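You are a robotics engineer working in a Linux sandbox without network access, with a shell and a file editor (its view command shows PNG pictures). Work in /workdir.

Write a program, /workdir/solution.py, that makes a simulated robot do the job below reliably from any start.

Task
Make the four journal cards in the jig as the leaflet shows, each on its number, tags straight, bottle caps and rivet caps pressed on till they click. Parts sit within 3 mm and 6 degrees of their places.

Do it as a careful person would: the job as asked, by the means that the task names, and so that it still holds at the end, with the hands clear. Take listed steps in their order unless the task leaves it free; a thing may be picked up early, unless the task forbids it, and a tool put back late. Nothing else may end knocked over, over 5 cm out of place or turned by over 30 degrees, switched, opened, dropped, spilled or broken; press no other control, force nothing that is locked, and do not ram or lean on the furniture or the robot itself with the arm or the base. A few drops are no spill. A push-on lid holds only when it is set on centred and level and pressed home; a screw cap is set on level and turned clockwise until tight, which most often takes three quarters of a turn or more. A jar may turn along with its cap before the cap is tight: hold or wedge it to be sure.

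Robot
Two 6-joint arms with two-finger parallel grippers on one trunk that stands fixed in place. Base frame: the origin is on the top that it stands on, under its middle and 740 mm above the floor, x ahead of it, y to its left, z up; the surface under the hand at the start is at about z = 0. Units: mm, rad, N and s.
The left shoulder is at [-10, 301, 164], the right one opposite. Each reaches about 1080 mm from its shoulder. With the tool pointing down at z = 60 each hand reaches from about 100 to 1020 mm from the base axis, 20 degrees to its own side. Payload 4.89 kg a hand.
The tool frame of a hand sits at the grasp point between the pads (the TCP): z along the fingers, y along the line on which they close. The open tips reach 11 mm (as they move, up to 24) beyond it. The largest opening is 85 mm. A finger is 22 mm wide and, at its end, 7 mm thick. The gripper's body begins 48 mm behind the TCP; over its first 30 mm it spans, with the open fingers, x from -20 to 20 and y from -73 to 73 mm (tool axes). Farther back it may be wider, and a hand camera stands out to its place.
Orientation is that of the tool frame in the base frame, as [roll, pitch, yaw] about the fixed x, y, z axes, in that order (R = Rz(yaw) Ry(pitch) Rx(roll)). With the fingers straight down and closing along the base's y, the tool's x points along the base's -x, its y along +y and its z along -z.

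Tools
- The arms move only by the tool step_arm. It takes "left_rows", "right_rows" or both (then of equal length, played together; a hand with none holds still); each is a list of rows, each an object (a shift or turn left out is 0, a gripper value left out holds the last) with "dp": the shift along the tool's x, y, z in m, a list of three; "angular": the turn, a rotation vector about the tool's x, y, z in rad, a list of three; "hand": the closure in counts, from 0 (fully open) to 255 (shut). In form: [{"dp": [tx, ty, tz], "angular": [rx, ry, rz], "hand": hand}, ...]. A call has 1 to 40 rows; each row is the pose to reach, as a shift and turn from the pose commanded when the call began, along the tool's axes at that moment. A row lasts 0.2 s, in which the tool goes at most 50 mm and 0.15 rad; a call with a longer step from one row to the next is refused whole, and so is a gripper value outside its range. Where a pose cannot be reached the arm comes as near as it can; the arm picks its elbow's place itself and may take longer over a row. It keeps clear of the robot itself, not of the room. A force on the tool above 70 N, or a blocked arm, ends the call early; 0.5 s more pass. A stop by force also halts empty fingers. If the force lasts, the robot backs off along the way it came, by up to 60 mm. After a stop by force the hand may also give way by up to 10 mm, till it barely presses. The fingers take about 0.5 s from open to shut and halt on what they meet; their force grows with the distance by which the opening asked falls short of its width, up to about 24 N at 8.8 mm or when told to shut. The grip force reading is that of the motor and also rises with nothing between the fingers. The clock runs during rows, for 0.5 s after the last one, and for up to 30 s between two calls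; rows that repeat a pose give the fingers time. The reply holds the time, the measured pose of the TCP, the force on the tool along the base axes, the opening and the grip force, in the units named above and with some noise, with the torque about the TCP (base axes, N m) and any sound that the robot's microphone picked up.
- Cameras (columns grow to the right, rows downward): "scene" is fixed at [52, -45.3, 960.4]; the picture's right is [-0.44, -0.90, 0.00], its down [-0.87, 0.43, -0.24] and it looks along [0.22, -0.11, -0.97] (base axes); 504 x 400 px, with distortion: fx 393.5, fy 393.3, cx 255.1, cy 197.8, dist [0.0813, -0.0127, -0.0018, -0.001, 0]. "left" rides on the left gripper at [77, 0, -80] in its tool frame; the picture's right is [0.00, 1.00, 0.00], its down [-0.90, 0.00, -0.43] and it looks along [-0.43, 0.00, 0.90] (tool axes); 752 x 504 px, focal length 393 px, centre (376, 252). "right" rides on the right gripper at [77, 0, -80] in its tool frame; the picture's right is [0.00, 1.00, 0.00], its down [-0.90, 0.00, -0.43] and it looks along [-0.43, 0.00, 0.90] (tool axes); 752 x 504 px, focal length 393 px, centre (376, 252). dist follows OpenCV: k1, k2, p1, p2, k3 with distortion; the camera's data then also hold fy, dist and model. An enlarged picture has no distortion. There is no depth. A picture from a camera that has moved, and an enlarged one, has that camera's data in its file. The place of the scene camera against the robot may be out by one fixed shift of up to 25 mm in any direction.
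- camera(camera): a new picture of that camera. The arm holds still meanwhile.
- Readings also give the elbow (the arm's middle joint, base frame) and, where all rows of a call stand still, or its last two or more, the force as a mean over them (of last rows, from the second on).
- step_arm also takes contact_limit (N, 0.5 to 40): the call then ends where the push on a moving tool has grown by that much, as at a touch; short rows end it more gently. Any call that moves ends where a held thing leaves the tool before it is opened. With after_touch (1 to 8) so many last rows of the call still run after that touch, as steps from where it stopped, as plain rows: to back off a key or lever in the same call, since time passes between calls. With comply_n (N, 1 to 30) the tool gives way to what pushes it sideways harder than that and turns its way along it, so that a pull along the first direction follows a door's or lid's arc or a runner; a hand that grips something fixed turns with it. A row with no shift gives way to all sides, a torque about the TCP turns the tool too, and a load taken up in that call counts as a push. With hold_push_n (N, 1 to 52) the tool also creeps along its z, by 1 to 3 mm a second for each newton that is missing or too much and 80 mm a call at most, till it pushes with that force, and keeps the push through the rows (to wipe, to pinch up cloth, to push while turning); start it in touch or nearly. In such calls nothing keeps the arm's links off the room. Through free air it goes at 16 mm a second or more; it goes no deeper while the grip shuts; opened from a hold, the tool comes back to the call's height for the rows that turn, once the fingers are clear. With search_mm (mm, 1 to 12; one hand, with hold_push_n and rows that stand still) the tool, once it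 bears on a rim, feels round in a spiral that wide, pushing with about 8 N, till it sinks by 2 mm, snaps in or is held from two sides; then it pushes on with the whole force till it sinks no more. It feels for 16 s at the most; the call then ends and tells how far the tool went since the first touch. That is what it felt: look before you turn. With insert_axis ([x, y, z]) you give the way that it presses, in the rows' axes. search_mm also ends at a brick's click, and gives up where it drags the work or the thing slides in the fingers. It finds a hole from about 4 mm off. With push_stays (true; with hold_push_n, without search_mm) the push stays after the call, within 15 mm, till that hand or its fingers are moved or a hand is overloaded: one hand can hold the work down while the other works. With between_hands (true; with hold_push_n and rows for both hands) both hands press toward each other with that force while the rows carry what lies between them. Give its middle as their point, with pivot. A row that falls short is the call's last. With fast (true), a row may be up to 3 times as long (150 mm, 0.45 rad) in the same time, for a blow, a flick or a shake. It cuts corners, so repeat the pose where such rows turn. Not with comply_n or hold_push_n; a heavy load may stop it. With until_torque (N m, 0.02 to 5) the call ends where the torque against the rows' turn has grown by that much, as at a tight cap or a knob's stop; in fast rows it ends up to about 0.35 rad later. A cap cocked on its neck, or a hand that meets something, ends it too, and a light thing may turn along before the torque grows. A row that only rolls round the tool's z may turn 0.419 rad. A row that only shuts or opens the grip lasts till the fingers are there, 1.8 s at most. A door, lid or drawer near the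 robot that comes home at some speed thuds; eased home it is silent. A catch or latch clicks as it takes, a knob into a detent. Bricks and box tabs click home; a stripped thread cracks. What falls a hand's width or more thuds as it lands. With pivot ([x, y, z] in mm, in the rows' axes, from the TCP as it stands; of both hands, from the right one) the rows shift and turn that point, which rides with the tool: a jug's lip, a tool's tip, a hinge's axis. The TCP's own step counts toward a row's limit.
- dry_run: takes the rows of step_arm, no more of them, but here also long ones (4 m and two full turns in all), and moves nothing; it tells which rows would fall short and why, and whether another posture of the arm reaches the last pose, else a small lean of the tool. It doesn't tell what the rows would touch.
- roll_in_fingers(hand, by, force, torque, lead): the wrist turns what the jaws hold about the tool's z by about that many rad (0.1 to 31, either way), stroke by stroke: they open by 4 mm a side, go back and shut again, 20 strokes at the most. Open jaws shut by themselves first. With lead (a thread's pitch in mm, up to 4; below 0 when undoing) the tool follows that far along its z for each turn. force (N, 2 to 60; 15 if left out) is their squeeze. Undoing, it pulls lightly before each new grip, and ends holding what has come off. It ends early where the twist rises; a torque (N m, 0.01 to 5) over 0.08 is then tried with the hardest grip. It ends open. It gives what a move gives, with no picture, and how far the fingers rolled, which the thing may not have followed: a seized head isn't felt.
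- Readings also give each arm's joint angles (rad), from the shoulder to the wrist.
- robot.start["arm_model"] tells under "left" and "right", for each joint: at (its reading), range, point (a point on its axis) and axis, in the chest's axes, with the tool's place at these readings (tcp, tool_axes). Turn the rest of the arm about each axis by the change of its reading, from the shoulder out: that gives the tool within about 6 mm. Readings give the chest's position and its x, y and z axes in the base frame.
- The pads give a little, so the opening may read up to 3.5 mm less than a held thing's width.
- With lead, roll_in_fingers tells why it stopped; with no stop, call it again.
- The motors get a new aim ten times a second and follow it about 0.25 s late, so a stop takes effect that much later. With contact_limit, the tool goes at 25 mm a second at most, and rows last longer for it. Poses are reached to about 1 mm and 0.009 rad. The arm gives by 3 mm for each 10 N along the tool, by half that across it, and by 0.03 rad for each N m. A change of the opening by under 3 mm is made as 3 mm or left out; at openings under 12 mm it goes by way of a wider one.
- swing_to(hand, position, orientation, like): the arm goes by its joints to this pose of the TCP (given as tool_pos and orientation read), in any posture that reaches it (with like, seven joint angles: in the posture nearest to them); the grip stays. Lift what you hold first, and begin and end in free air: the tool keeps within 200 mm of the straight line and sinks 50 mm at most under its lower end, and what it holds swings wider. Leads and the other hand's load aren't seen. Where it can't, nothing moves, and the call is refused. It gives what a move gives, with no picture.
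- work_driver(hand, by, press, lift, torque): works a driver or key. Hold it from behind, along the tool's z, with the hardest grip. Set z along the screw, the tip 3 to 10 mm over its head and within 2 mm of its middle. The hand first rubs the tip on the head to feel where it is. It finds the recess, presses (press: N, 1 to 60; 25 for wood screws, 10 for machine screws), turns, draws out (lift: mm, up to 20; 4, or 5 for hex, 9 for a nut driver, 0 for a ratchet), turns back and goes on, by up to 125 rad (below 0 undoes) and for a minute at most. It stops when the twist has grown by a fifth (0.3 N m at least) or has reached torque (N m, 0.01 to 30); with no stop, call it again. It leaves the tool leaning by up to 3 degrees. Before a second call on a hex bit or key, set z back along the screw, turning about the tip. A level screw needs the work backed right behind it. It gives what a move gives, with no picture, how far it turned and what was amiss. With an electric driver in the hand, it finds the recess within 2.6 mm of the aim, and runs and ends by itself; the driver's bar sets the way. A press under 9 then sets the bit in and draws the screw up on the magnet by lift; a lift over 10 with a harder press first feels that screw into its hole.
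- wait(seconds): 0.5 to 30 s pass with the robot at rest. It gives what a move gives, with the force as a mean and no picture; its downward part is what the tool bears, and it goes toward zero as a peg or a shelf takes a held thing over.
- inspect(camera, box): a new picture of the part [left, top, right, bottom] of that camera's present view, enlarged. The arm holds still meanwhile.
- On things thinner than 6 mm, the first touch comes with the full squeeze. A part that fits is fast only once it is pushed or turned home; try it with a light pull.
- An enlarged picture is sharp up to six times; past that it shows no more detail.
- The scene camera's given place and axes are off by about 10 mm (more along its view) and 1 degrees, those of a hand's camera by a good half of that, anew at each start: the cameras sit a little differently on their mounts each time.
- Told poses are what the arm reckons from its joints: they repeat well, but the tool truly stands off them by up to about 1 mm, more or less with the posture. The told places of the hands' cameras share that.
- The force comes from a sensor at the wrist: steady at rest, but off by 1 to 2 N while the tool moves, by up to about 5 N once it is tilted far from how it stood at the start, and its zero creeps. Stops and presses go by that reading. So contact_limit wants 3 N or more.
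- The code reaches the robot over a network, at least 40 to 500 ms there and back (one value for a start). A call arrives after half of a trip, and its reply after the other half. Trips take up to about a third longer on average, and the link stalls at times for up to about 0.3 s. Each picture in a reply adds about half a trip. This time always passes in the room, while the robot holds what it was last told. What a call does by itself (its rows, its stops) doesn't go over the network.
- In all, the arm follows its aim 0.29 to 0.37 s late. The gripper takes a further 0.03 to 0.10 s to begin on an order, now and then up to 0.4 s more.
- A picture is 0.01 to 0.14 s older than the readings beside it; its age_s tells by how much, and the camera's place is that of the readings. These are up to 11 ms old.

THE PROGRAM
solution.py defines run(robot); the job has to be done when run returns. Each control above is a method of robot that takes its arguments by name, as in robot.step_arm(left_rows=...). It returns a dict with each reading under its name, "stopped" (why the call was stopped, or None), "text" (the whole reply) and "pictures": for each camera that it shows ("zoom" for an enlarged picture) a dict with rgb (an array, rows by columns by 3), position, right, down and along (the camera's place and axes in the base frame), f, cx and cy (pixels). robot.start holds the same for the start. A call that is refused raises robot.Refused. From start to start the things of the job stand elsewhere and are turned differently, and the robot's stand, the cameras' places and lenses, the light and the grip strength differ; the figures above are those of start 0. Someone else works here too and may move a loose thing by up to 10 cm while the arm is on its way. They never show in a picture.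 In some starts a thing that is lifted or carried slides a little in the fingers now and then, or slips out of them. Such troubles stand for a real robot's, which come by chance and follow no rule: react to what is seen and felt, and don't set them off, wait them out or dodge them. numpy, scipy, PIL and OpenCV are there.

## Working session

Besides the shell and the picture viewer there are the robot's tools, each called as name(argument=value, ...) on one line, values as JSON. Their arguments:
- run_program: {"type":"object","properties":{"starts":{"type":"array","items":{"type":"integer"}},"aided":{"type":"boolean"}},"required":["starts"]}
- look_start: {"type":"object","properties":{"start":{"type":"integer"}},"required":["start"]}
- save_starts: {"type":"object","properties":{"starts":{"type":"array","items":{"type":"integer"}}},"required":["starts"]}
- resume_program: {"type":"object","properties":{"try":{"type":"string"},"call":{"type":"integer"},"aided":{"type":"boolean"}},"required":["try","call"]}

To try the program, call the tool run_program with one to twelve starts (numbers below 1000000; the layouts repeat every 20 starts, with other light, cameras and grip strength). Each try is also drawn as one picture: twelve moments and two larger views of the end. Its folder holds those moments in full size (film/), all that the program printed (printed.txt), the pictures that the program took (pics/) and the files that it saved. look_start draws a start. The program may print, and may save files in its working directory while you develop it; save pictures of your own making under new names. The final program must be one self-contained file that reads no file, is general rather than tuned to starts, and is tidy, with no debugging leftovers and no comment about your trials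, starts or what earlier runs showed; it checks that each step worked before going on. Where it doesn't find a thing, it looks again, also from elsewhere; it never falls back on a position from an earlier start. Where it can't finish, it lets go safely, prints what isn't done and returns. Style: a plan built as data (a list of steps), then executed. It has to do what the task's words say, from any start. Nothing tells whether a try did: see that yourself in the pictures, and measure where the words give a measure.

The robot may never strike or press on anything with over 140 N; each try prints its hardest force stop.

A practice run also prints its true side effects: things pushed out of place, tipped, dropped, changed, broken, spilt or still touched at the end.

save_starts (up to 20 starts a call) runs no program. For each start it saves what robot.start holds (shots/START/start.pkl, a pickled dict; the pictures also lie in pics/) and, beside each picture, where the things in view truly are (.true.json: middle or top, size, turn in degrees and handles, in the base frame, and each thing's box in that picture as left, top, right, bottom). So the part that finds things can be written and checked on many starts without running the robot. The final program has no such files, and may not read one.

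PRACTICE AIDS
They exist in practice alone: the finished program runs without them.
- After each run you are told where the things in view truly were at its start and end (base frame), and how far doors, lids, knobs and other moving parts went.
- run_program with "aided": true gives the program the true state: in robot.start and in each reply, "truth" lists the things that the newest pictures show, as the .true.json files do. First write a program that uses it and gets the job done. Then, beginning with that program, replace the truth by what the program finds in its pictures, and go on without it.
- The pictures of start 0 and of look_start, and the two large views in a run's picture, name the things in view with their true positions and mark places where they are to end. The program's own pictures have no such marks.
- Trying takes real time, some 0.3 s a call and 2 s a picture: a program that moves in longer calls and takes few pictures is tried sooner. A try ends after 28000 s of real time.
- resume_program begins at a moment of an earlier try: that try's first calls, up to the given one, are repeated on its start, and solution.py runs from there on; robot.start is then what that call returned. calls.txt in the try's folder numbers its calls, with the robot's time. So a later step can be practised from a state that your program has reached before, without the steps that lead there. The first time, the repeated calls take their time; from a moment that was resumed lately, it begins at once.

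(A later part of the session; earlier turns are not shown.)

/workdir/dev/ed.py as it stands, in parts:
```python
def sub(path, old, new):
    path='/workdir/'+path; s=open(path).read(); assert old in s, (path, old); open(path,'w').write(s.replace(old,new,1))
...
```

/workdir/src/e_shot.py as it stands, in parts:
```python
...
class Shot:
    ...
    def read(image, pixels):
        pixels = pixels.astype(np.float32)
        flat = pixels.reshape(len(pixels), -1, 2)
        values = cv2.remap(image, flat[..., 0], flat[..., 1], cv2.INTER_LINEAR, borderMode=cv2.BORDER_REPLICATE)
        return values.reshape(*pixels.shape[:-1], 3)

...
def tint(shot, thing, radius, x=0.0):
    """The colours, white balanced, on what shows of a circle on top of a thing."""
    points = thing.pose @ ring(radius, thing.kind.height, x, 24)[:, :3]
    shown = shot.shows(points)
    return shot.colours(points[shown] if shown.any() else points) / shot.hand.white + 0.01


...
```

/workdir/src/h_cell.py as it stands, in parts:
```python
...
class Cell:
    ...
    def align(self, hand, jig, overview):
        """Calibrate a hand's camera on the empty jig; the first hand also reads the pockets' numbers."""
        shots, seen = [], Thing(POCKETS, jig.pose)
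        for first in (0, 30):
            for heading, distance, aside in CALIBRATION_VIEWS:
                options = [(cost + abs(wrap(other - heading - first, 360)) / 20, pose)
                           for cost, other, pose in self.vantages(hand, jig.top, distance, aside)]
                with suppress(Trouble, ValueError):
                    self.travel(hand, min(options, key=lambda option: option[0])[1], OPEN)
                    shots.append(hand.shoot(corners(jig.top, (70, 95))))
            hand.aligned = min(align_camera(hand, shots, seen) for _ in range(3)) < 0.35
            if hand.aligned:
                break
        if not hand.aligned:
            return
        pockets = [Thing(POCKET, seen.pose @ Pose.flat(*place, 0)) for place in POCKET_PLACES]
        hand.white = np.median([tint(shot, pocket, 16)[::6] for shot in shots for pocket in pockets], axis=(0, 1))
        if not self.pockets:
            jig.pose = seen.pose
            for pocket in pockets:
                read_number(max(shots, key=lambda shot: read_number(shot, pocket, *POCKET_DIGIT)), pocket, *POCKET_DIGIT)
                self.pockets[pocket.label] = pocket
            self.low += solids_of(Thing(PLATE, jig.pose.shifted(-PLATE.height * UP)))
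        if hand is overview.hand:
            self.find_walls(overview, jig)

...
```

```bash
cd /workdir && cat src/i_work.py; cat dev/dbg.py; cat build.sh
```

```text
# ---------------------------------------------------------------- the steps

RELEASE = 7.0
NUDGES = [(0, 0), (0, 0), (0.8, 0), (-0.8, 0), (0, 0.8), (0, -0.8)]
PRESS_FORCES = (20, 28, 36)
ROUNDS = 16


@dataclass
class Step:
    """Put a part on the card with this number, or a card into its pocket."""
    kind: Kind
    number: int
    place: Pose             # in the frame of the card or pocket
    after: Kind = None      # what has to be on that card already
    label: object = None
    review: bool = False    # whether it has been done before, and is only made good if need be

    def __str__(self):
        return f'card {self.number}' if self.kind is CARD else f'{self.kind.name} on card {self.number}'

    @property
    def key(self):
        return self.kind, self.number


def card_step(number, review=False):
    return Step(CARD, number, Pose.flat(0, 0, POCKET.height), label=number, review=review)


class Fitter:
    """Carries out steps in a surveyed cell."""

    def __init__(self, cell):
        self.cell, self.planner = cell, Planner(cell)
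        self.last_seen = {}

    def base(self, step):
        return self.cell.pockets[step.number] if step.kind is CARD else self.cell.placed[CARD, step.number]

    def seat(self, step):
        return self.base(step).pose @ step.place

    def perform(self, step):
        """Do a step, trying again after mishaps; gives None or the reason why it is not done."""
        placed, review, reason = self.cell.placed, step.review, 'it could not be brought into a good hold'
        finish = {CAP: self.press, RIVET: self.press, TAG: self.straighten}.get(step.kind, lambda step: None)
        for _ in range(ROUNDS):
            for kind in (CARD, step.after) if step.after else ():
                if (kind, step.number) not in placed:
                    return f'the {kind.name} under it is missing'
            try:
                if step.key not in placed:
                    self.advance(step)
                elif review:
                    self.confirm(step)
                if step.key in placed:
                    return finish(step)
            except Missing as trouble:
                return str(trouble)
            except Trouble as trouble:
                reason = str(trouble)
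                at_card = step.after and np.hypot(*(self.cell.active.pose.p - self.seat(step).p)[:2]) < 50
                self.free_hand(step)
                if at_card:
                    self.perform(card_step(step.number, review=True))
        return reason

    def advance(self, step):
        """Bring a part for a step to its seat or, failing that, to where it can be taken better."""
        part = self.find(step)
        grasp = self.approach(step, part)
        if self.seated(step, part):
            self.cell.loose.remove(part)
            self.cell.placed[step.key] = part
        elif grasp.haul is not None:
            self.drag(part, grasp)
        else:
            self.take(part, grasp)
            if grasp.goal is None:
                self.lay_down(grasp.hand, step)
            else:
                self.put(grasp.hand, step, grasp.goal)

    def free_hand(self, step):
        """After a mishap: lay a held part down, note where a dropped one fell, and lift the fingers."""
        hand = self.cell.active
        for _ in range(3):
            with suppress(Trouble):
                if hand.load:
                    hand.check_grip()
                    self.lay_down(hand, step)
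        if hand.load:
            part = self.let_go(hand)
            self.last_seen[part.kind, part.label] = part.pose.p
            self.cell.phantoms = []
        with suppress(Trouble):
            hand.rise()

    # ---- taking

    def find(self, step):
        """The nearest part for a step; one that has gone astray is looked for first."""
        seat, sort = self.seat(step).p, (step.kind, step.label)
        matches = [part for part in self.cell.loose if (part.kind, part.label) == sort]
        if not matches or sort in self.last_seen:
            try:
                return self.cell.search(*sort, self.last_seen.pop(sort, seat))
            except Missing:
                if not matches:
                    raise
        return min(matches, key=lambda part: (part.put_off, np.linalg.norm(part.pose.p - seat)))

    def lose(self, part):
        self.cell.loose = [other for other in self.cell.loose if other is not part]
        self.last_seen[part.kind, part.label] = part.pose.p
        self.cell.phantoms.append(part.pose.p)
        raise Trouble(f'the {part} is not where it was')

    def approach(self, step, part):
        """Hover over a part, ready to take it, and see exactly how it lies; gives the grasp."""
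        cell, way = self.cell, HANDLING[part.kind]
        if part.rough and not cell.examine(part):
            self.lose(part)
        for _ in range(3):
            if self.seated(step, part):
                return None
            before, grasp = part.pose, self.planner.choose(part, self.seat(step))
            self.planner.tried.append(part.pose @ grasp.hold.tool)
            shots = cell.view_twice(grasp.hand, part, self.planner.tried[-1], (way.width + way.play) * (grasp.haul is None))
            if not cell.locate(part, shots) or part.label != step.label:
                self.lose(part)
            if np.dot(part.pose.apart(before), [1, 30]) < 4:
                return grasp
            self.planner.tried.pop()
        raise Trouble(f'the {part} looks different each time')

    def pinch(self, hand, part, hold):
        """Come down over a part with open fingers and close them on it."""
        way, tool = HANDLING[part.kind], part.pose @ hold.tool
        above, opening = tool.shifted(3 * UP), way.width + way.play
        hand.settle(above.shifted(-(part.kind.height + 3) * tool.R[:, 2]))
        if hand.feel([above, tool.shifted(-4 * UP) if hold.grounded else tool], 4):
            if hand.pose.p[2] - tool.p[2] > 2.2:
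                raise Trouble(f'the fingers met something on their way to the {part}')
            hand.play([hand.aim.shifted((tip_reach(way.width) - tip_reach(opening) - 0.4) * UP)] * 2)
        hand.grip(way.width - way.squeeze)
        if not -3 < hand.gap - way.width < 2:
            hand.grip(opening)
            raise Trouble(f'the fingers did not close squarely on the {part}')

    def take(self, part, grasp):
        hand = grasp.hand
        self.pinch(hand, part, grasp.hold)
        self.cell.loose.remove(part)
        hand.load, hand.hold = part, replace(grasp.hold, tool=part.pose.inverse() @ hand.pose)
        hand.rise()

    def drag(self, part, grasp):
        """Press lightly on a part with the shut fingertips and slide it along."""
        hand, tool = grasp.hand, part.pose @ grasp.hold.tool
        part.rough = True
        hand.settle(tool.shifted(4 * UP))
        if not hand.feel([tool.shifted(-5 * UP)], 4) or abs(hand.pose.p[2] - tool.p[2]) > 2.5:
            raise Trouble(f'the fingertips did not come down on the {part}')
        start = hand.aim.shifted(-1.8 * UP)
        hand.play([start] * 2)
        hand.play(line(start, start.shifted(grasp.haul), 4), contact_limit=12)
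        part.pose = part.pose.shifted(at_height(hand.pose.p - start.p, 0))
        hand.rise()

    # ---- putting

    def gauge(self, hand, shot):
        """Measure how the part sits in the fingers."""
        part, way = hand.load, HANDLING[hand.load.kind]
        expected = part.pose = hand.carried
        share = fit(part, [shot], LEVEL, 2)
        if part.kind is not RIVET and share < 0.75:
            level, part.pose = (share, part.pose), expected
            share, part.pose = max(level, (fit(part, [shot], LOOSE, 5) - 0.15, part.pose), key=lambda trial: trial[0])
        if share > 0.35:
            hand.hold.tool = part.pose.inverse() @ hand.pose
        slid = np.linalg.norm((hand.pose.R.T @ (part.pose.p - expected.p))[::2])
        if (share < 0.35 or part.pose.tilt > 9 * DEG or not part.kind.period and slid > 2
                or tips_below(hand.pose, way.width, part.pose.p[2]) - way.room > way.engaged - 0.5):
            raise Trouble(f'the {part} sits askew in the fingers')

    def lower(self, hand, tool, lead, end):
        """Come straight down to a height over a pose, or till something is felt; gives the height reached."""
        hand.settle(tool.shifted((lead + 3) * UP))
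        hand.feel([tool.shifted(end * UP)], 4.5, 0.8)
        return hand.pose.p[2] - tool.p[2]

    def let_go(self, hand):
        part, hand.load = hand.load, None
        part.pose = hand.carried
        hand.grip(HANDLING[part.kind].width + RELEASE)
        return part

    def lay_down(self, hand, step):
        """Set the held part down on a free spot, to be taken afresh."""
        tool = self.planner.landing(hand, self.seat(step))
        self.cell.travel(hand, hovering(tool))
        if self.lower(hand, tool, 12, -6) > 10:
            self.planner.blocked.append(tool.p)
            raise Trouble(f'there is no room to lay the {hand.load} down')
        part = self.let_go(hand)
        part.rough, part.put_off = True, -1
        self.cell.loose.append(part)
        hand.rise()

    def put(self, hand, step, goal):
        """Set the held part on its seat; a cap is let go just above where it would begin to click."""
        cell, way, base = self.cell, HANDLING[step.kind], self.base(step)
        shots = cell.view_twice(hand, base, self.seat(step) @ goal @ hand.hold.tool)
        if cell.pin_down(base, shots) < 0.25:
            raise Trouble(f'the {base} cannot be made out')
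        shot = shots[-1]
        for offset in NUDGES:
            self.gauge(hand, shot)
            held = hand.carried
            hold = hand.hold.tool if step.kind is CARD else Pose.flat(*held.p, held.yaw).inverse() @ hand.pose
            tool = (self.seat(step) @ goal @ hold).shifted([*offset, 0])
            hand.heard = ''
            if self.lower(hand, tool, way.lead, way.loose + 0.6 if way.loose else -1.5) < way.engaged:
                break
            hand.rise()
            shot = hand.shoot(frame(hand.load, hand.carried))
        else:
            raise Trouble(f'the {hand.load} does not go down into its place')
        part = cell.placed[step.key] = self.let_go(hand)
        part.pose = (self.seat(step) @ goal).shifted(way.loose * UP)
        if not self.glance(hand, step):
            self.confirm(step)

    # ---- checking and finishing

    def seated(self, step, part):
        """Whether a part sits on its seat; a tag on its post may still have to be turned straight."""
        off = self.seat(step).inverse() @ part.pose
        pin = np.array([TAG_HOLE * (part.kind is TAG), 0, 0])
        return (np.hypot(*(off @ pin - pin)[:2]) < 1.8 and abs(off.p[2] - HANDLING[part.kind].loose / 2) < 2.2
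                and abs(off.yaw) < {CARD: 4, TAG: 30}.get(part.kind, 360) * DEG and off.tilt < 6 * DEG)

    def glance(self, hand, step):
        """Lift the fingers off a part; tells whether it plainly sits on its seat."""
        part = self.cell.placed[step.key]
        hand.rise()
        return fit(part, [hand.shoot(frame(part))], LEVEL, 2, self.cell.cover(part)) > 0.55 and self.seated(step, part)

    def confirm(self, step):
        """Look at a placed part from two sides; if it is off its seat, it counts as loose again."""
        cell, part = self.cell, self.cell.placed[step.key]
        found = cell.examine(part)
        if found and self.seated(step, part):
            return
        del cell.placed[step.key]
        if not found:
            self.lose(part)
        cell.loose.append(part)
        part.put_off = -1
        raise Trouble(f'the {part} did not settle in its place')

    def straighten(self, step):
        """Turn a tag about its post till it lies straight; gives None once it does."""
        cell, part, way = self.cell, self.cell.placed[step.key], HANDLING[TAG]
        post = Pose.flat(TAG_HOLE, 0, 0)
        for tolerance in (3, 3.5, 4, 5):
            skew = wrap(self.seat(step).yaw - part.pose.yaw)
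            if abs(skew) < tolerance * DEG:
                return None
            grasp = self.planner.best(part, [Place(self.seat(step))], np.inf, True)
            if grasp.hand is None:
                break
            hand = grasp.hand
            cell.travel(hand, hovering(part.pose @ grasp.hold.tool), way.width + way.play)
            self.pinch(hand, part, grasp.hold)
            swing = part.pose @ post @ spun(skew) @ (part.pose @ post).inverse()
            hand.play(line(hand.aim, swing @ hand.aim, 1) + [swing @ hand.aim] * 2)
            hand.grip(way.width + RELEASE)
            part.pose = swing @ part.pose
            if not self.glance(hand, step):
                self.confirm(step)
        return 'it is not straight'

    def press(self, step):
        """Press a cap home with the shut fingertips; gives None once it has clicked."""
        cell, part = self.cell, self.cell.placed[step.key]
        clicked = 'snap' in cell.active.heard
        hand, tool = self.planner.presser(part, self.seat(step))
        for force in PRESS_FORCES:
            hand.heard = ''
            cell.travel(hand, hovering(tool), 0)
            hand.settle(tool.shifted(5 * UP), 0.8)
            hand.feel([tool.shifted(-(3 + force / 2) * UP)], force)
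            hand.rise()
            if clicked or 'snap' in hand.heard:
                part.pose, hand.heard = Pose(self.seat(step).p, part.pose.R), ''
                return None
        return 'it did not click'


NUMBERS = (8, 5, 3, 9)
COLOURS = ('yellow', 'white', 'orange', 'pink')
TAG_PLACE = Pose.flat(TAG_POST[0] - TAG_HOLE, TAG_POST[1], 3)
PLAN = [
    *(card_step(n) for n in NUMBERS),
    *(Step(DAISY, n, Pose.flat(*DAISY_POST, 3), CARD, colour) for n, colour in zip(NUMBERS, COLOURS)),
    *(Step(CAP, n, Pose.flat(*DAISY_POST, 6), DAISY) for n in NUMBERS),
    *(Step(TAG, n, TAG_PLACE, CARD) for n in NUMBERS),
    *(Step(RIVET, n, Pose.flat(*TAG_POST, 6), TAG) for n in NUMBERS),
    *(step for n in NUMBERS for step in (card_step(n, review=True), Step(TAG, n, TAG_PLACE, CARD, review=True)))]


def run(robot):
    cell = Cell(robot)
    try:
        cell.survey()
        fitter = Fitter(cell)
        faults = {str(step): fitter.perform(step) for step in PLAN}
    except Trouble as trouble:
        faults = {'all four cards': str(trouble)}
    with suppress(Trouble):
        cell.park(cell.active)
    for step, fault in faults.items():
        if fault:
            print(f'Not done: {step} ({fault}).')
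    if not any(faults.values()):
        print('All four cards are made.')

import pickle, time, traceback, sys
_run = run
def run(robot):
    np.set_printoptions(precision=2, suppress=True, linewidth=200)
    log = open('log.txt', 'w'); G = globals(); state = dict(n=0, t=0, cell=None, truth=None); shots = []; known = {}
    def say(*a): print(f"[{state['n']} {state['t']:.0f}s]", *a, file=log, flush=True)
    def fmt(P): return f'{P.p} yaw {P.yaw/DEG:.1f} tilt {np.arccos(np.clip(P.R[2, 2], -1, 1))/DEG:.1f}'
    def tfmt(t): return f"{t['name']} {t['centre']} yaw {t['yaw']} tilt {t.get('tilt')}"
    def truth_near(p, name=''):
        ts = [t for t in state['truth'] or [] if 'centre' in t and name.split()[0] in t['name']]
        return ' TRUE ' + tfmt(min(ts, key=lambda t: np.linalg.norm(t['centre'] - p))) if ts else ''
    class Spy:
        start, Refused = robot.start, robot.Refused
        def step_arm(s, **k):
            r = robot.step_arm(**k); state['n'] += 1; state['t'] = r['time_s']
            if r['stopped'] and 'as much as was asked' not in r['stopped']: say('   STOP', r['stopped'][:200])
            if r.get('heard'): say('   heard', r['heard'])
            for l in r['text'].split('\n'):
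                if 'out of reach' in l: say('   ', l[:220])
            return r
        def inspect(s, **k):
            state['n'] += 1; r = robot.inspect(**k); state['truth'] = r.get('truth'); return r
        def __getattr__(s, name):
            def call(**k):
                state['n'] += 1; return getattr(robot, name)(**k)
            return call
    def wrapm(owner, name, after=None, before=None):
        if owner is not None and not hasattr(owner, name): return
        old = G[name] if owner is None else getattr(owner, name)
        def new(*a, **k):
            b = before(*a, **k) if before else None
            r = old(*a, **k)
            if after: after(r, b, *a, **k)
            return r
        G.__setitem__(name, new) if owner is None else setattr(owner, name, new)
    def init(s, *a):
        Exception.__init__(s, *a); h = state['cell'].active; say('!! TROUBLE', type(s).__name__, *a, '| gap', h.gap, 'at', h.pose.p); state['troubles'] = state.get('troubles', 0) + 1
    Trouble.__init__ = init
    def keep(s, b, h, *a):
        s.index = len(shots)
        shots.append(dict(rgb=None, told=(s.told.p, s.told.R), f=s.focal, middle=s.middle, side=h.side, gap=h.gap, tool=(h.pose.p, h.pose.R),
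                          load=h.load and (h.load.kind.name, h.carried.p, h.carried.R), n=state['n'], truth=state['truth']))
    wrapm(Hand, 'shoot', keep)
    fits = []
    def onfit(r, b, t, sh, slack, *a):
        state['fit'] = r; fits.append((t.kind.name, [s.index for s in sh], slack, t.pose.p, t.pose.R, r, sys._getframe(2).f_code.co_name))
    wrapm(None, 'fit', onfit)
    def dump(name):
        c = state['cell']
        pickle.dump(dict(shots=shots, fits=fits, cal={h.side: (h.correction.p, h.correction.R, h.white) for h in c.hands}, tiles=c.tiles, ntall=len(c.tall),
                         things=[(t.kind.name, t.pose.p, t.pose.R, t.label) for t in c.loose + list(c.pockets.values()) + list(c.placed.values())],
                         solids=[(s.pose.p, s.pose.R, s.size, s.round) for s in c.tall + c.low]), open(name, 'wb'))
    wrapm(Cell, '__init__', lambda r, b, c, *a: state.update(cell=c))
    wrapm(Cell, 'align', lambda r, b, c, h, j, o: say('align', h.side, h.aligned, h.correction.p, rotvec(h.correction.R)*1000, fmt(j.pose)))
    wrapm(Cell, 'survey', lambda r, b, c: (dump('survey.pkl'), say('survey', [sum(p.kind is k for p in c.loose) for k in HANDLING], [p.pose.p[:2].round().tolist() for p in c.loose if p.kind is RIVET])))
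    wrapm(Cell, 'search', lambda r, b, *a: say('  search found', r, fmt(r.pose), truth_near(r.pose.p, r.kind.name), 'shot', len(shots)-1))
    wrapm(Cell, 'locate', lambda r, b, c, p, s: say('  locate', r, p, fmt(p.pose), 'was', b.p, 'shares', sorted([round(float(f[5]), 2) for f in fits[b.k:]])[::-1][:3], len(fits) - b.k, 'shots', [x.index for x in s], truth_near(p.pose.p, p.kind.name)),
          lambda c, p, s: (lambda P: (setattr(P, 'k', len(fits)), P)[1])(Pose(p.pose.p, p.pose.R)))
    wrapm(Fitter, 'perform', lambda r, b, f, s: r and say('== FAILED', s, r), lambda f, s: say('==', s, 'review' * s.review))
    def chosen(g, b, pl, part, seat):
        t = part.pose @ g.hold.tool
        say('  choose', g.hand.side, f"cost {g.cost:.1f} lean {180-t.tilt/DEG:.0f} cam {'up' if t.R[2,0]>0 else 'down'} yaw {t.yaw/DEG:.0f} depth {-tips_below(t, HANDLING[part.kind].width, part.pose.p[2]):.1f}",
            'grounded' * g.hold.grounded, 'direct' if g.goal else f'HAUL {g.haul}' if g.haul is not None else f'RELAY {g.hold.before/DEG:.0f}>{g.hold.after/DEG:.0f}', part.pose.p, f'cpu {time.process_time()-b:.1f}')
    wrapm(Planner, 'choose', chosen, lambda *a: time.process_time())
    wrapm(Planner, 'landing', lambda r, b, pl, h, s: say('  landing', fmt(r @ h.hold.tool.inverse())))
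    wrapm(Fitter, 'pinch', lambda r, b, f, h, *a: say('  pinched gap', h.gap))
    wrapm(Fitter, 'drag', lambda r, b, f, p, g: say('  dragged', g.haul, 'to', p.pose.p))
    wrapm(Cell, 'pin_down', lambda r, b, c, t, s: say('  base', t, fmt(t.pose), 'moved', t.pose.p - b.p, 'share', round(float(r), 2), 'shots', [x.index for x in s]), lambda c, t, s: t.pose)
    wrapm(Cell, 'find_back_wall', lambda r, b, c: say('back wall', c.tall[len(MAST)+2].pose.p[0] - c.tall[len(MAST)+2].size[0]/2, 'side', c.tall[len(MAST)].pose @ [-200, 0, 0], 'leaflet', c.tall[len(MAST)+1].pose @ [-LEAFLET_LENGTH/2, 0, 10], 'shot', len(shots)-1))
    def gauged(r, b, f, h, shot):
        say('  gauge d_tool', h.pose.R.T @ (h.carried.p - b.p), 'rot', h.pose.R.T @ rotvec(h.carried.R @ b.R.T)/DEG, 'shares', [round(float(x[5]), 2) for x in fits[b.k:]], 'shot', shot.index, 'carried', fmt(h.carried), truth_near(h.carried.p, h.load.kind.name))
    wrapm(Fitter, 'gauge', gauged, lambda f, h, s: (lambda P: (setattr(P, 'k', len(fits)), P)[1])(h.carried))
    wrapm(Hand, 'settle', lambda r, b, h, t, *a: state.update(settled=(h.pose.p - t.p, state['n'] - b)), lambda *a: state['n'])
    wrapm(Hand, 'feel', lambda r, b, h, t, lim, *a: say('  feel', lim, r, 'settled', *state['settled'], 'end', h.pose.p - t[-1].p, 'z', h.pose.p[2], 'F', h.force))
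    wrapm(Fitter, 'seated', lambda r, b, f, s, p: np.linalg.norm(f.seat(s).p - p.pose.p) < 25 and say('  seated', r, fmt(f.seat(s).inverse() @ p.pose), 'share', round(float(state['fit']), 2), 'shot', len(shots)-1, truth_near(p.pose.p, p.kind.name)))
    t = time.time()
    try:
        _run(Spy())
        if 'truth' in robot.start:
            c = state['cell']; c.viewpoints = []; mid = np.mean([p.pose.p for p in c.pockets.values()], axis=0)
            s = c.look(mid, np.array([90, 110]), 330); c.park(c.active)
            for x in state['truth']:
                if 'centre' in x and np.abs(x['centre'] - mid)[:2].max() < 125: say('END', tfmt(x), x['foot_top_z'])
    except Exception: say(traceback.format_exc()); raise
    finally:
        dump('state.pkl')
        print('troubles', state.get('troubles', 0), 'real', round(time.time()-t))
#!/bin/bash
cd /workdir; if [ "$1" = final ]; then cat src/*.py > solution.py; else cat src/*.py dev/dbg.py > solution.py; fi; python -c "import solution" && wc -l solution.py
```

```bash
cd /workdir && python - <<'E'
exec(open('dev/ed.py').read())
sub('src/h_cell.py', "hand.white = np.median([tint(shot, pocket, 16)[::6] for shot in shots for pocket in pockets], axis=(0, 1))", "hand.white = np.median(np.vstack([tint(shot, pocket, 16) for shot in shots for pocket in pockets]), axis=0)")
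E
./build.sh; cat dev/ed.py; cat dev/v.py; cat dev/off.py
```

```text
1971 solution.py
def sub(path, old, new):
    path='/workdir/'+path; s=open(path).read(); assert old in s, (path, old); open(path,'w').write(s.replace(old,new,1))
def between(path, a, b, new):
    path='/workdir/'+path; s=open(path).read(); i=s.index(a); j=s.index(b,i) if b else len(s); open(path,'w').write(s[:i]+new+s[j:])
# view shots: v.py RUN idx,idx,... [cols]
exec(open('/workdir/dev/off.py').read())
run = sys.argv[1]; idx = [int(i) for i in sys.argv[2].split(',')]
st, hands, shots = loadstate(run, idx)
ims = []
for i in idx:
    s = shots[i]; im = canvas(s).copy()
    if len(sys.argv) <= 4:
        last = {}
        for name, sh, slack, p, R, r, who in st['fits']:
            if i in sh and name in KINDS and (name not in last or who in ('rest',) or r > last[name][2]): last[name] = (p, R, r)
        for name, (p, R, r) in last.items(): draw(im, s, Thing(KINDS[name], Pose(p, R)))
    cv2.putText(im, str(i), (8, 28), 0, 0.9, (0, 255, 255), 2); ims.append(im)
sheet(ims, int(sys.argv[3]) if len(sys.argv) > 3 else 2, w=600 if len(idx) > 2 else None)
import glob, json, pickle, sys, time
exec(''.join(open(f).read() for f in sorted(glob.glob('/workdir/src/*.py'))))
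np.set_printoptions(precision=2, suppress=True, linewidth=200)
class FakeRobot:
    def __init__(s, k=0): s.start = pickle.load(open(f'/workdir/shots/{k%40}/start.pkl', 'rb'))
def loadshot(name, gap=85, hand=None, correction=None):
    name = name.replace('.png', '')
    j = json.load(open(name+'.json')); j['rgb'] = cv2.imread(name+'.png')[..., ::-1]
    hand = hand or Hand(FakeRobot(), 'left'); hand.gap = gap
    if correction is not None: hand.correction = correction
    s = Shot(j, hand, []); s.blockers = hand.blockers(s.told @ CAMERA_MOUNT.inverse()); return s
def canvas(shot, k=1, gamma=1.0):
    im = (255*(shot.rgb[..., ::-1]/255)**gamma).astype(np.uint8)
    return cv2.resize(im, None, fx=k, fy=k, interpolation=cv2.INTER_CUBIC)
def dots(im, shot, P, col=(0, 255, 0), k=1, r=1):
    for u, v in (shot.project(np.reshape(P, (-1, 3)))+.5)*k-.5: cv2.circle(im, (int(round(u)), int(round(v))), r, col, -1)
def draw(im, shot, thing, col=(0, 255, 0), k=1, r=0):
    P = thing.pose @ shot.outline(thing.kind, thing.pose)[:, :3]; ok = shot.shows(P)
    dots(im, shot, P[ok], col, k, r); dots(im, shot, P[~ok], (0, 0, 255), k, r)
def sheet(ims, cols, out='/workdir/tmp/a.png', w=None):
    if w: ims = [cv2.resize(i, (w, w*i.shape[0]//i.shape[1]), interpolation=cv2.INTER_AREA) for i in ims]
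    while len(ims) % cols: ims.append(ims[0]*0)
    cv2.imwrite(out, np.vstack([np.hstack(ims[i:i+cols]) for i in range(0, len(ims), cols)]))
CAL0 = nudge(np.array([-0.61, -1.56, -8.94, 0.00336, 0.00439, 0.00723]))
def loadstate(run, only=None):
    st = pickle.load(open(f'/workdir/runs/{run}/state.pkl', 'rb'))
    hands = {s: Hand(FakeRobot(int(run.split('start')[1])), s) for s in ('left', 'right')}
    for s, h in hands.items(): h.correction = Pose(*st['cal'][s][:2]); h.white = st['cal'][s][2]; h.gap = 85
    shots = []
    files = sorted(glob.glob(f'/workdir/runs/{run}/pics/*_zoom.png'), key=lambda f: int(f.split('/')[-1].split('_')[0]))
    st['files'] = files
    for k, d in enumerate(st['shots']):
        if only is not None and k not in only: shots.append(None); continue
        if d['rgb'] is None: d['rgb'] = cv2.imread(files[k])[..., ::-1]
        p, R = d['told']; h = hands[d['side']]; h.gap = d.get('gap', 85)
        s = Shot(dict(rgb=d['rgb'], position=p, right=R[:, 0], down=R[:, 1], along=R[:, 2], f=d['f'], cx=d['middle'][0]+.5, cy=d['middle'][1]+.5), h, [])
        s.blockers = h.blockers(s.told @ CAMERA_MOUNT.inverse()); shots.append(s)
    return st, hands, shots
def drawsolid(im, s, so, col=(255, 0, 255), k=1):
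    p, R, size, _ = so; P = Pose(p, R); h = np.array(size, float)/2
    if max(size) > 1000: return
    c = loop([(h[0], h[1]), (-h[0], h[1]), (-h[0], -h[1]), (h[0], -h[1])], size[2], 4)[:, :3]
    dots(im, s, P @ c, col, k, 0)
KINDS = {k.name: k for k in (CARD, TAG, DAISY, CAP, RIVET, POCKET)}
def loadcell(k, path=None):
    st = pickle.load(open(path or f"/workdir/runs/{'019' if k < 12 else '020'}_start{k}/survey.pkl", 'rb'))
    cell = Cell(FakeRobot(k))
    solids = [Solid(Pose(p, R), size, r) for p, R, size, r in st['solids']]
    cell.tall, cell.low, cell.tiles = solids[:st['ntall']], solids[st['ntall']:], st['tiles']
    if path is None: cell.tall = (list(MAST) if isinstance(MAST, (list, tuple)) else [MAST]) + cell.tall[1:]
    if path is None: cell.tall[-1].pose.p[1] += 80
    for n, p, R, label in st['things']:
        t = Thing(KINDS[n], Pose(p, R), label)
        if n == 'rivet cap' and path is None: t.pose.p[2] = max(s.pose.p[2]+s.size[2] for s in cell.low if s.size[0] > 100 and (np.abs(s.pose.inverse() @ p)[:2] < np.array(s.size[:2])/2).all())
        if n == 'pocket': cell.pockets[label] = t
        else: cell.loose.append(t)
    for h in cell.hands:
        h.aligned = True; h.aim = h.pose = h.home; h.angles = h.arm.joints(h.home)
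    return cell
def show(g, part):
    if g.hand is None: return None
    t = part.pose @ g.hold.tool
    return f"{g.cost:.1f} {g.hand.side} lean {180-t.tilt/DEG:.0f} cam {'up' if t.R[2,0]>0 else 'down'} yaw {t.yaw/DEG:.0f} grip {purchase(HANDLING[part.kind], g.hold.tool) if part.kind is RIVET else 0:.1f} depth {-tips_below(t, HANDLING[part.kind].width, part.pose.p[2]):.1f} {'direct' if g.goal else 'HAUL %s' % g.haul if g.haul is not None else 'RELAY %d>%d' % (g.hold.before/DEG, g.hold.after/DEG)}"
def fixcell(cell, k):
    l = cell.tall[len(MAST)+1]; l.size = (l.size[0], 424, l.size[2])
    cell.tall[len(MAST)].pose.p[1] -= WALL_GAP
    b = cell.tall[len(MAST)+2]; b.pose.p[0] = 726 + b.size[0]/2
    for p in cell.loose:
        if HANDLING[p.kind].stand: cell.stands.append((p.kind, p.pose))
    for kk, x, y in ((4,273,-435),(13,287,-638),(15,225,-402),(17,244,-420),(19,249,-427)):
        cell.loose = [p for p in cell.loose if not (kk == k and p.kind is RIVET and np.hypot(p.pose.p[0]-x, p.pose.p[1]-y) < 5)]
    if k == 15: cell.loose.append(Thing(RIVET, Pose.flat(612,-435,0)))
    for p in cell.loose:
        if k == 7 and np.hypot(p.pose.p[0]-445, p.pose.p[1]+522) < 5: p.pose.p[1] = -525
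        for kk, x, y in ((2,431,-503),(19,511,-418)):
            if kk == k and np.hypot(p.pose.p[0]-x, p.pose.p[1]-y) < 5: p.pose = p.pose @ RIVET.stance(np.pi)
```

run_program(starts=[2], aided=true)

```text
start 2: the program ran to its end; ended at 2221 s after 968 calls; force stops 0; side effects: none; picture: runs/028_start2/film.png
truly, at the start (base frame, mm): number eight card middle [356.0, 151.0, 23.0], turned -91.0 degrees; yellow daisy middle [316.0, -337.0, 19.0], turned -90.0 degrees; wish tag middle [424.0, 139.0, 19.0], turned -91.0 degrees; number five card middle [270.0, 152.0, 23.0], turned -91.0 degrees; white daisy middle [452.0, -337.0, 19.0], turned -90.0 degrees; wish tag middle [423.0, 49.0, 19.0], turned -91.0 degrees; number three card middle [355.0, 39.0, 23.0], turned -91.0 degrees; orange daisy middle [248.0, -337.0, 19.0], turned -90.0 degrees; wish tag middle [474.0, 139.0, 19.0], turned -91.0 degrees; number nine card middle [269.0, 40.0, 23.0], turned -91.0 degrees; pink daisy middle [384.0, -337.0, 19.0], turned -90.0 degrees; wish tag middle [473.0, 49.0, 19.0], turned -91.0 degrees; navy bottle cap middle [248.0, -403.0, 19.0], turned -90.0 degrees; navy bottle cap middle [316.0, -403.0, 19.0], turned -90.0 degrees; brass rivet cap middle [472.0, -248.0, 5.0], turned 79.0 degrees; navy bottle cap middle [384.0, -403.0, 19.0], turned -90.0 degrees
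truly, at the end (base frame, mm): number eight card middle [381.0, -104.0, 26.0], turned -90.0 degrees; yellow daisy middle [381.0, -84.0, 25.0], turned -91.0 degrees; wish tag middle [273.0, -128.0, 25.0], turned -91.0 degrees; number five card middle [382.0, -215.0, 26.0], turned -90.0 degrees; white daisy middle [381.0, -195.0, 25.0], turned -91.0 degrees; wish tag middle [367.0, -127.0, 25.0], turned -89.0 degrees; number three card middle [289.0, -104.0, 26.0], turned -90.0 degrees; orange daisy middle [288.0, -84.0, 25.0], turned -90.0 degrees; wish tag middle [274.0, -237.0, 25.0], turned -91.0 degrees; number nine card middle [289.0, -215.0, 26.0], turned -90.0 degrees; pink daisy middle [290.0, -195.0, 25.0], turned -91.0 degrees; wish tag middle [367.0, -238.0, 25.0], turned -90.0 degrees; navy bottle cap middle [289.0, -84.0, 30.0], turned -91.0 degrees; brass rivet cap middle [367.0, -226.0, 31.0], turned -133.0 degrees; navy bottle cap middle [382.0, -195.0, 30.0], turned -91.0 degrees; brass rivet cap middle [366.0, -115.0, 31.0], turned -18.0 degrees
Not done: tag on card 8 (a tag cannot be found).
Not done: tag on card 5 (a tag cannot be found).
Not done: tag on card 3 (a tag cannot be found).
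Not done: tag on card 9 (a tag cannot be found).
troubles 13 real 1170
```

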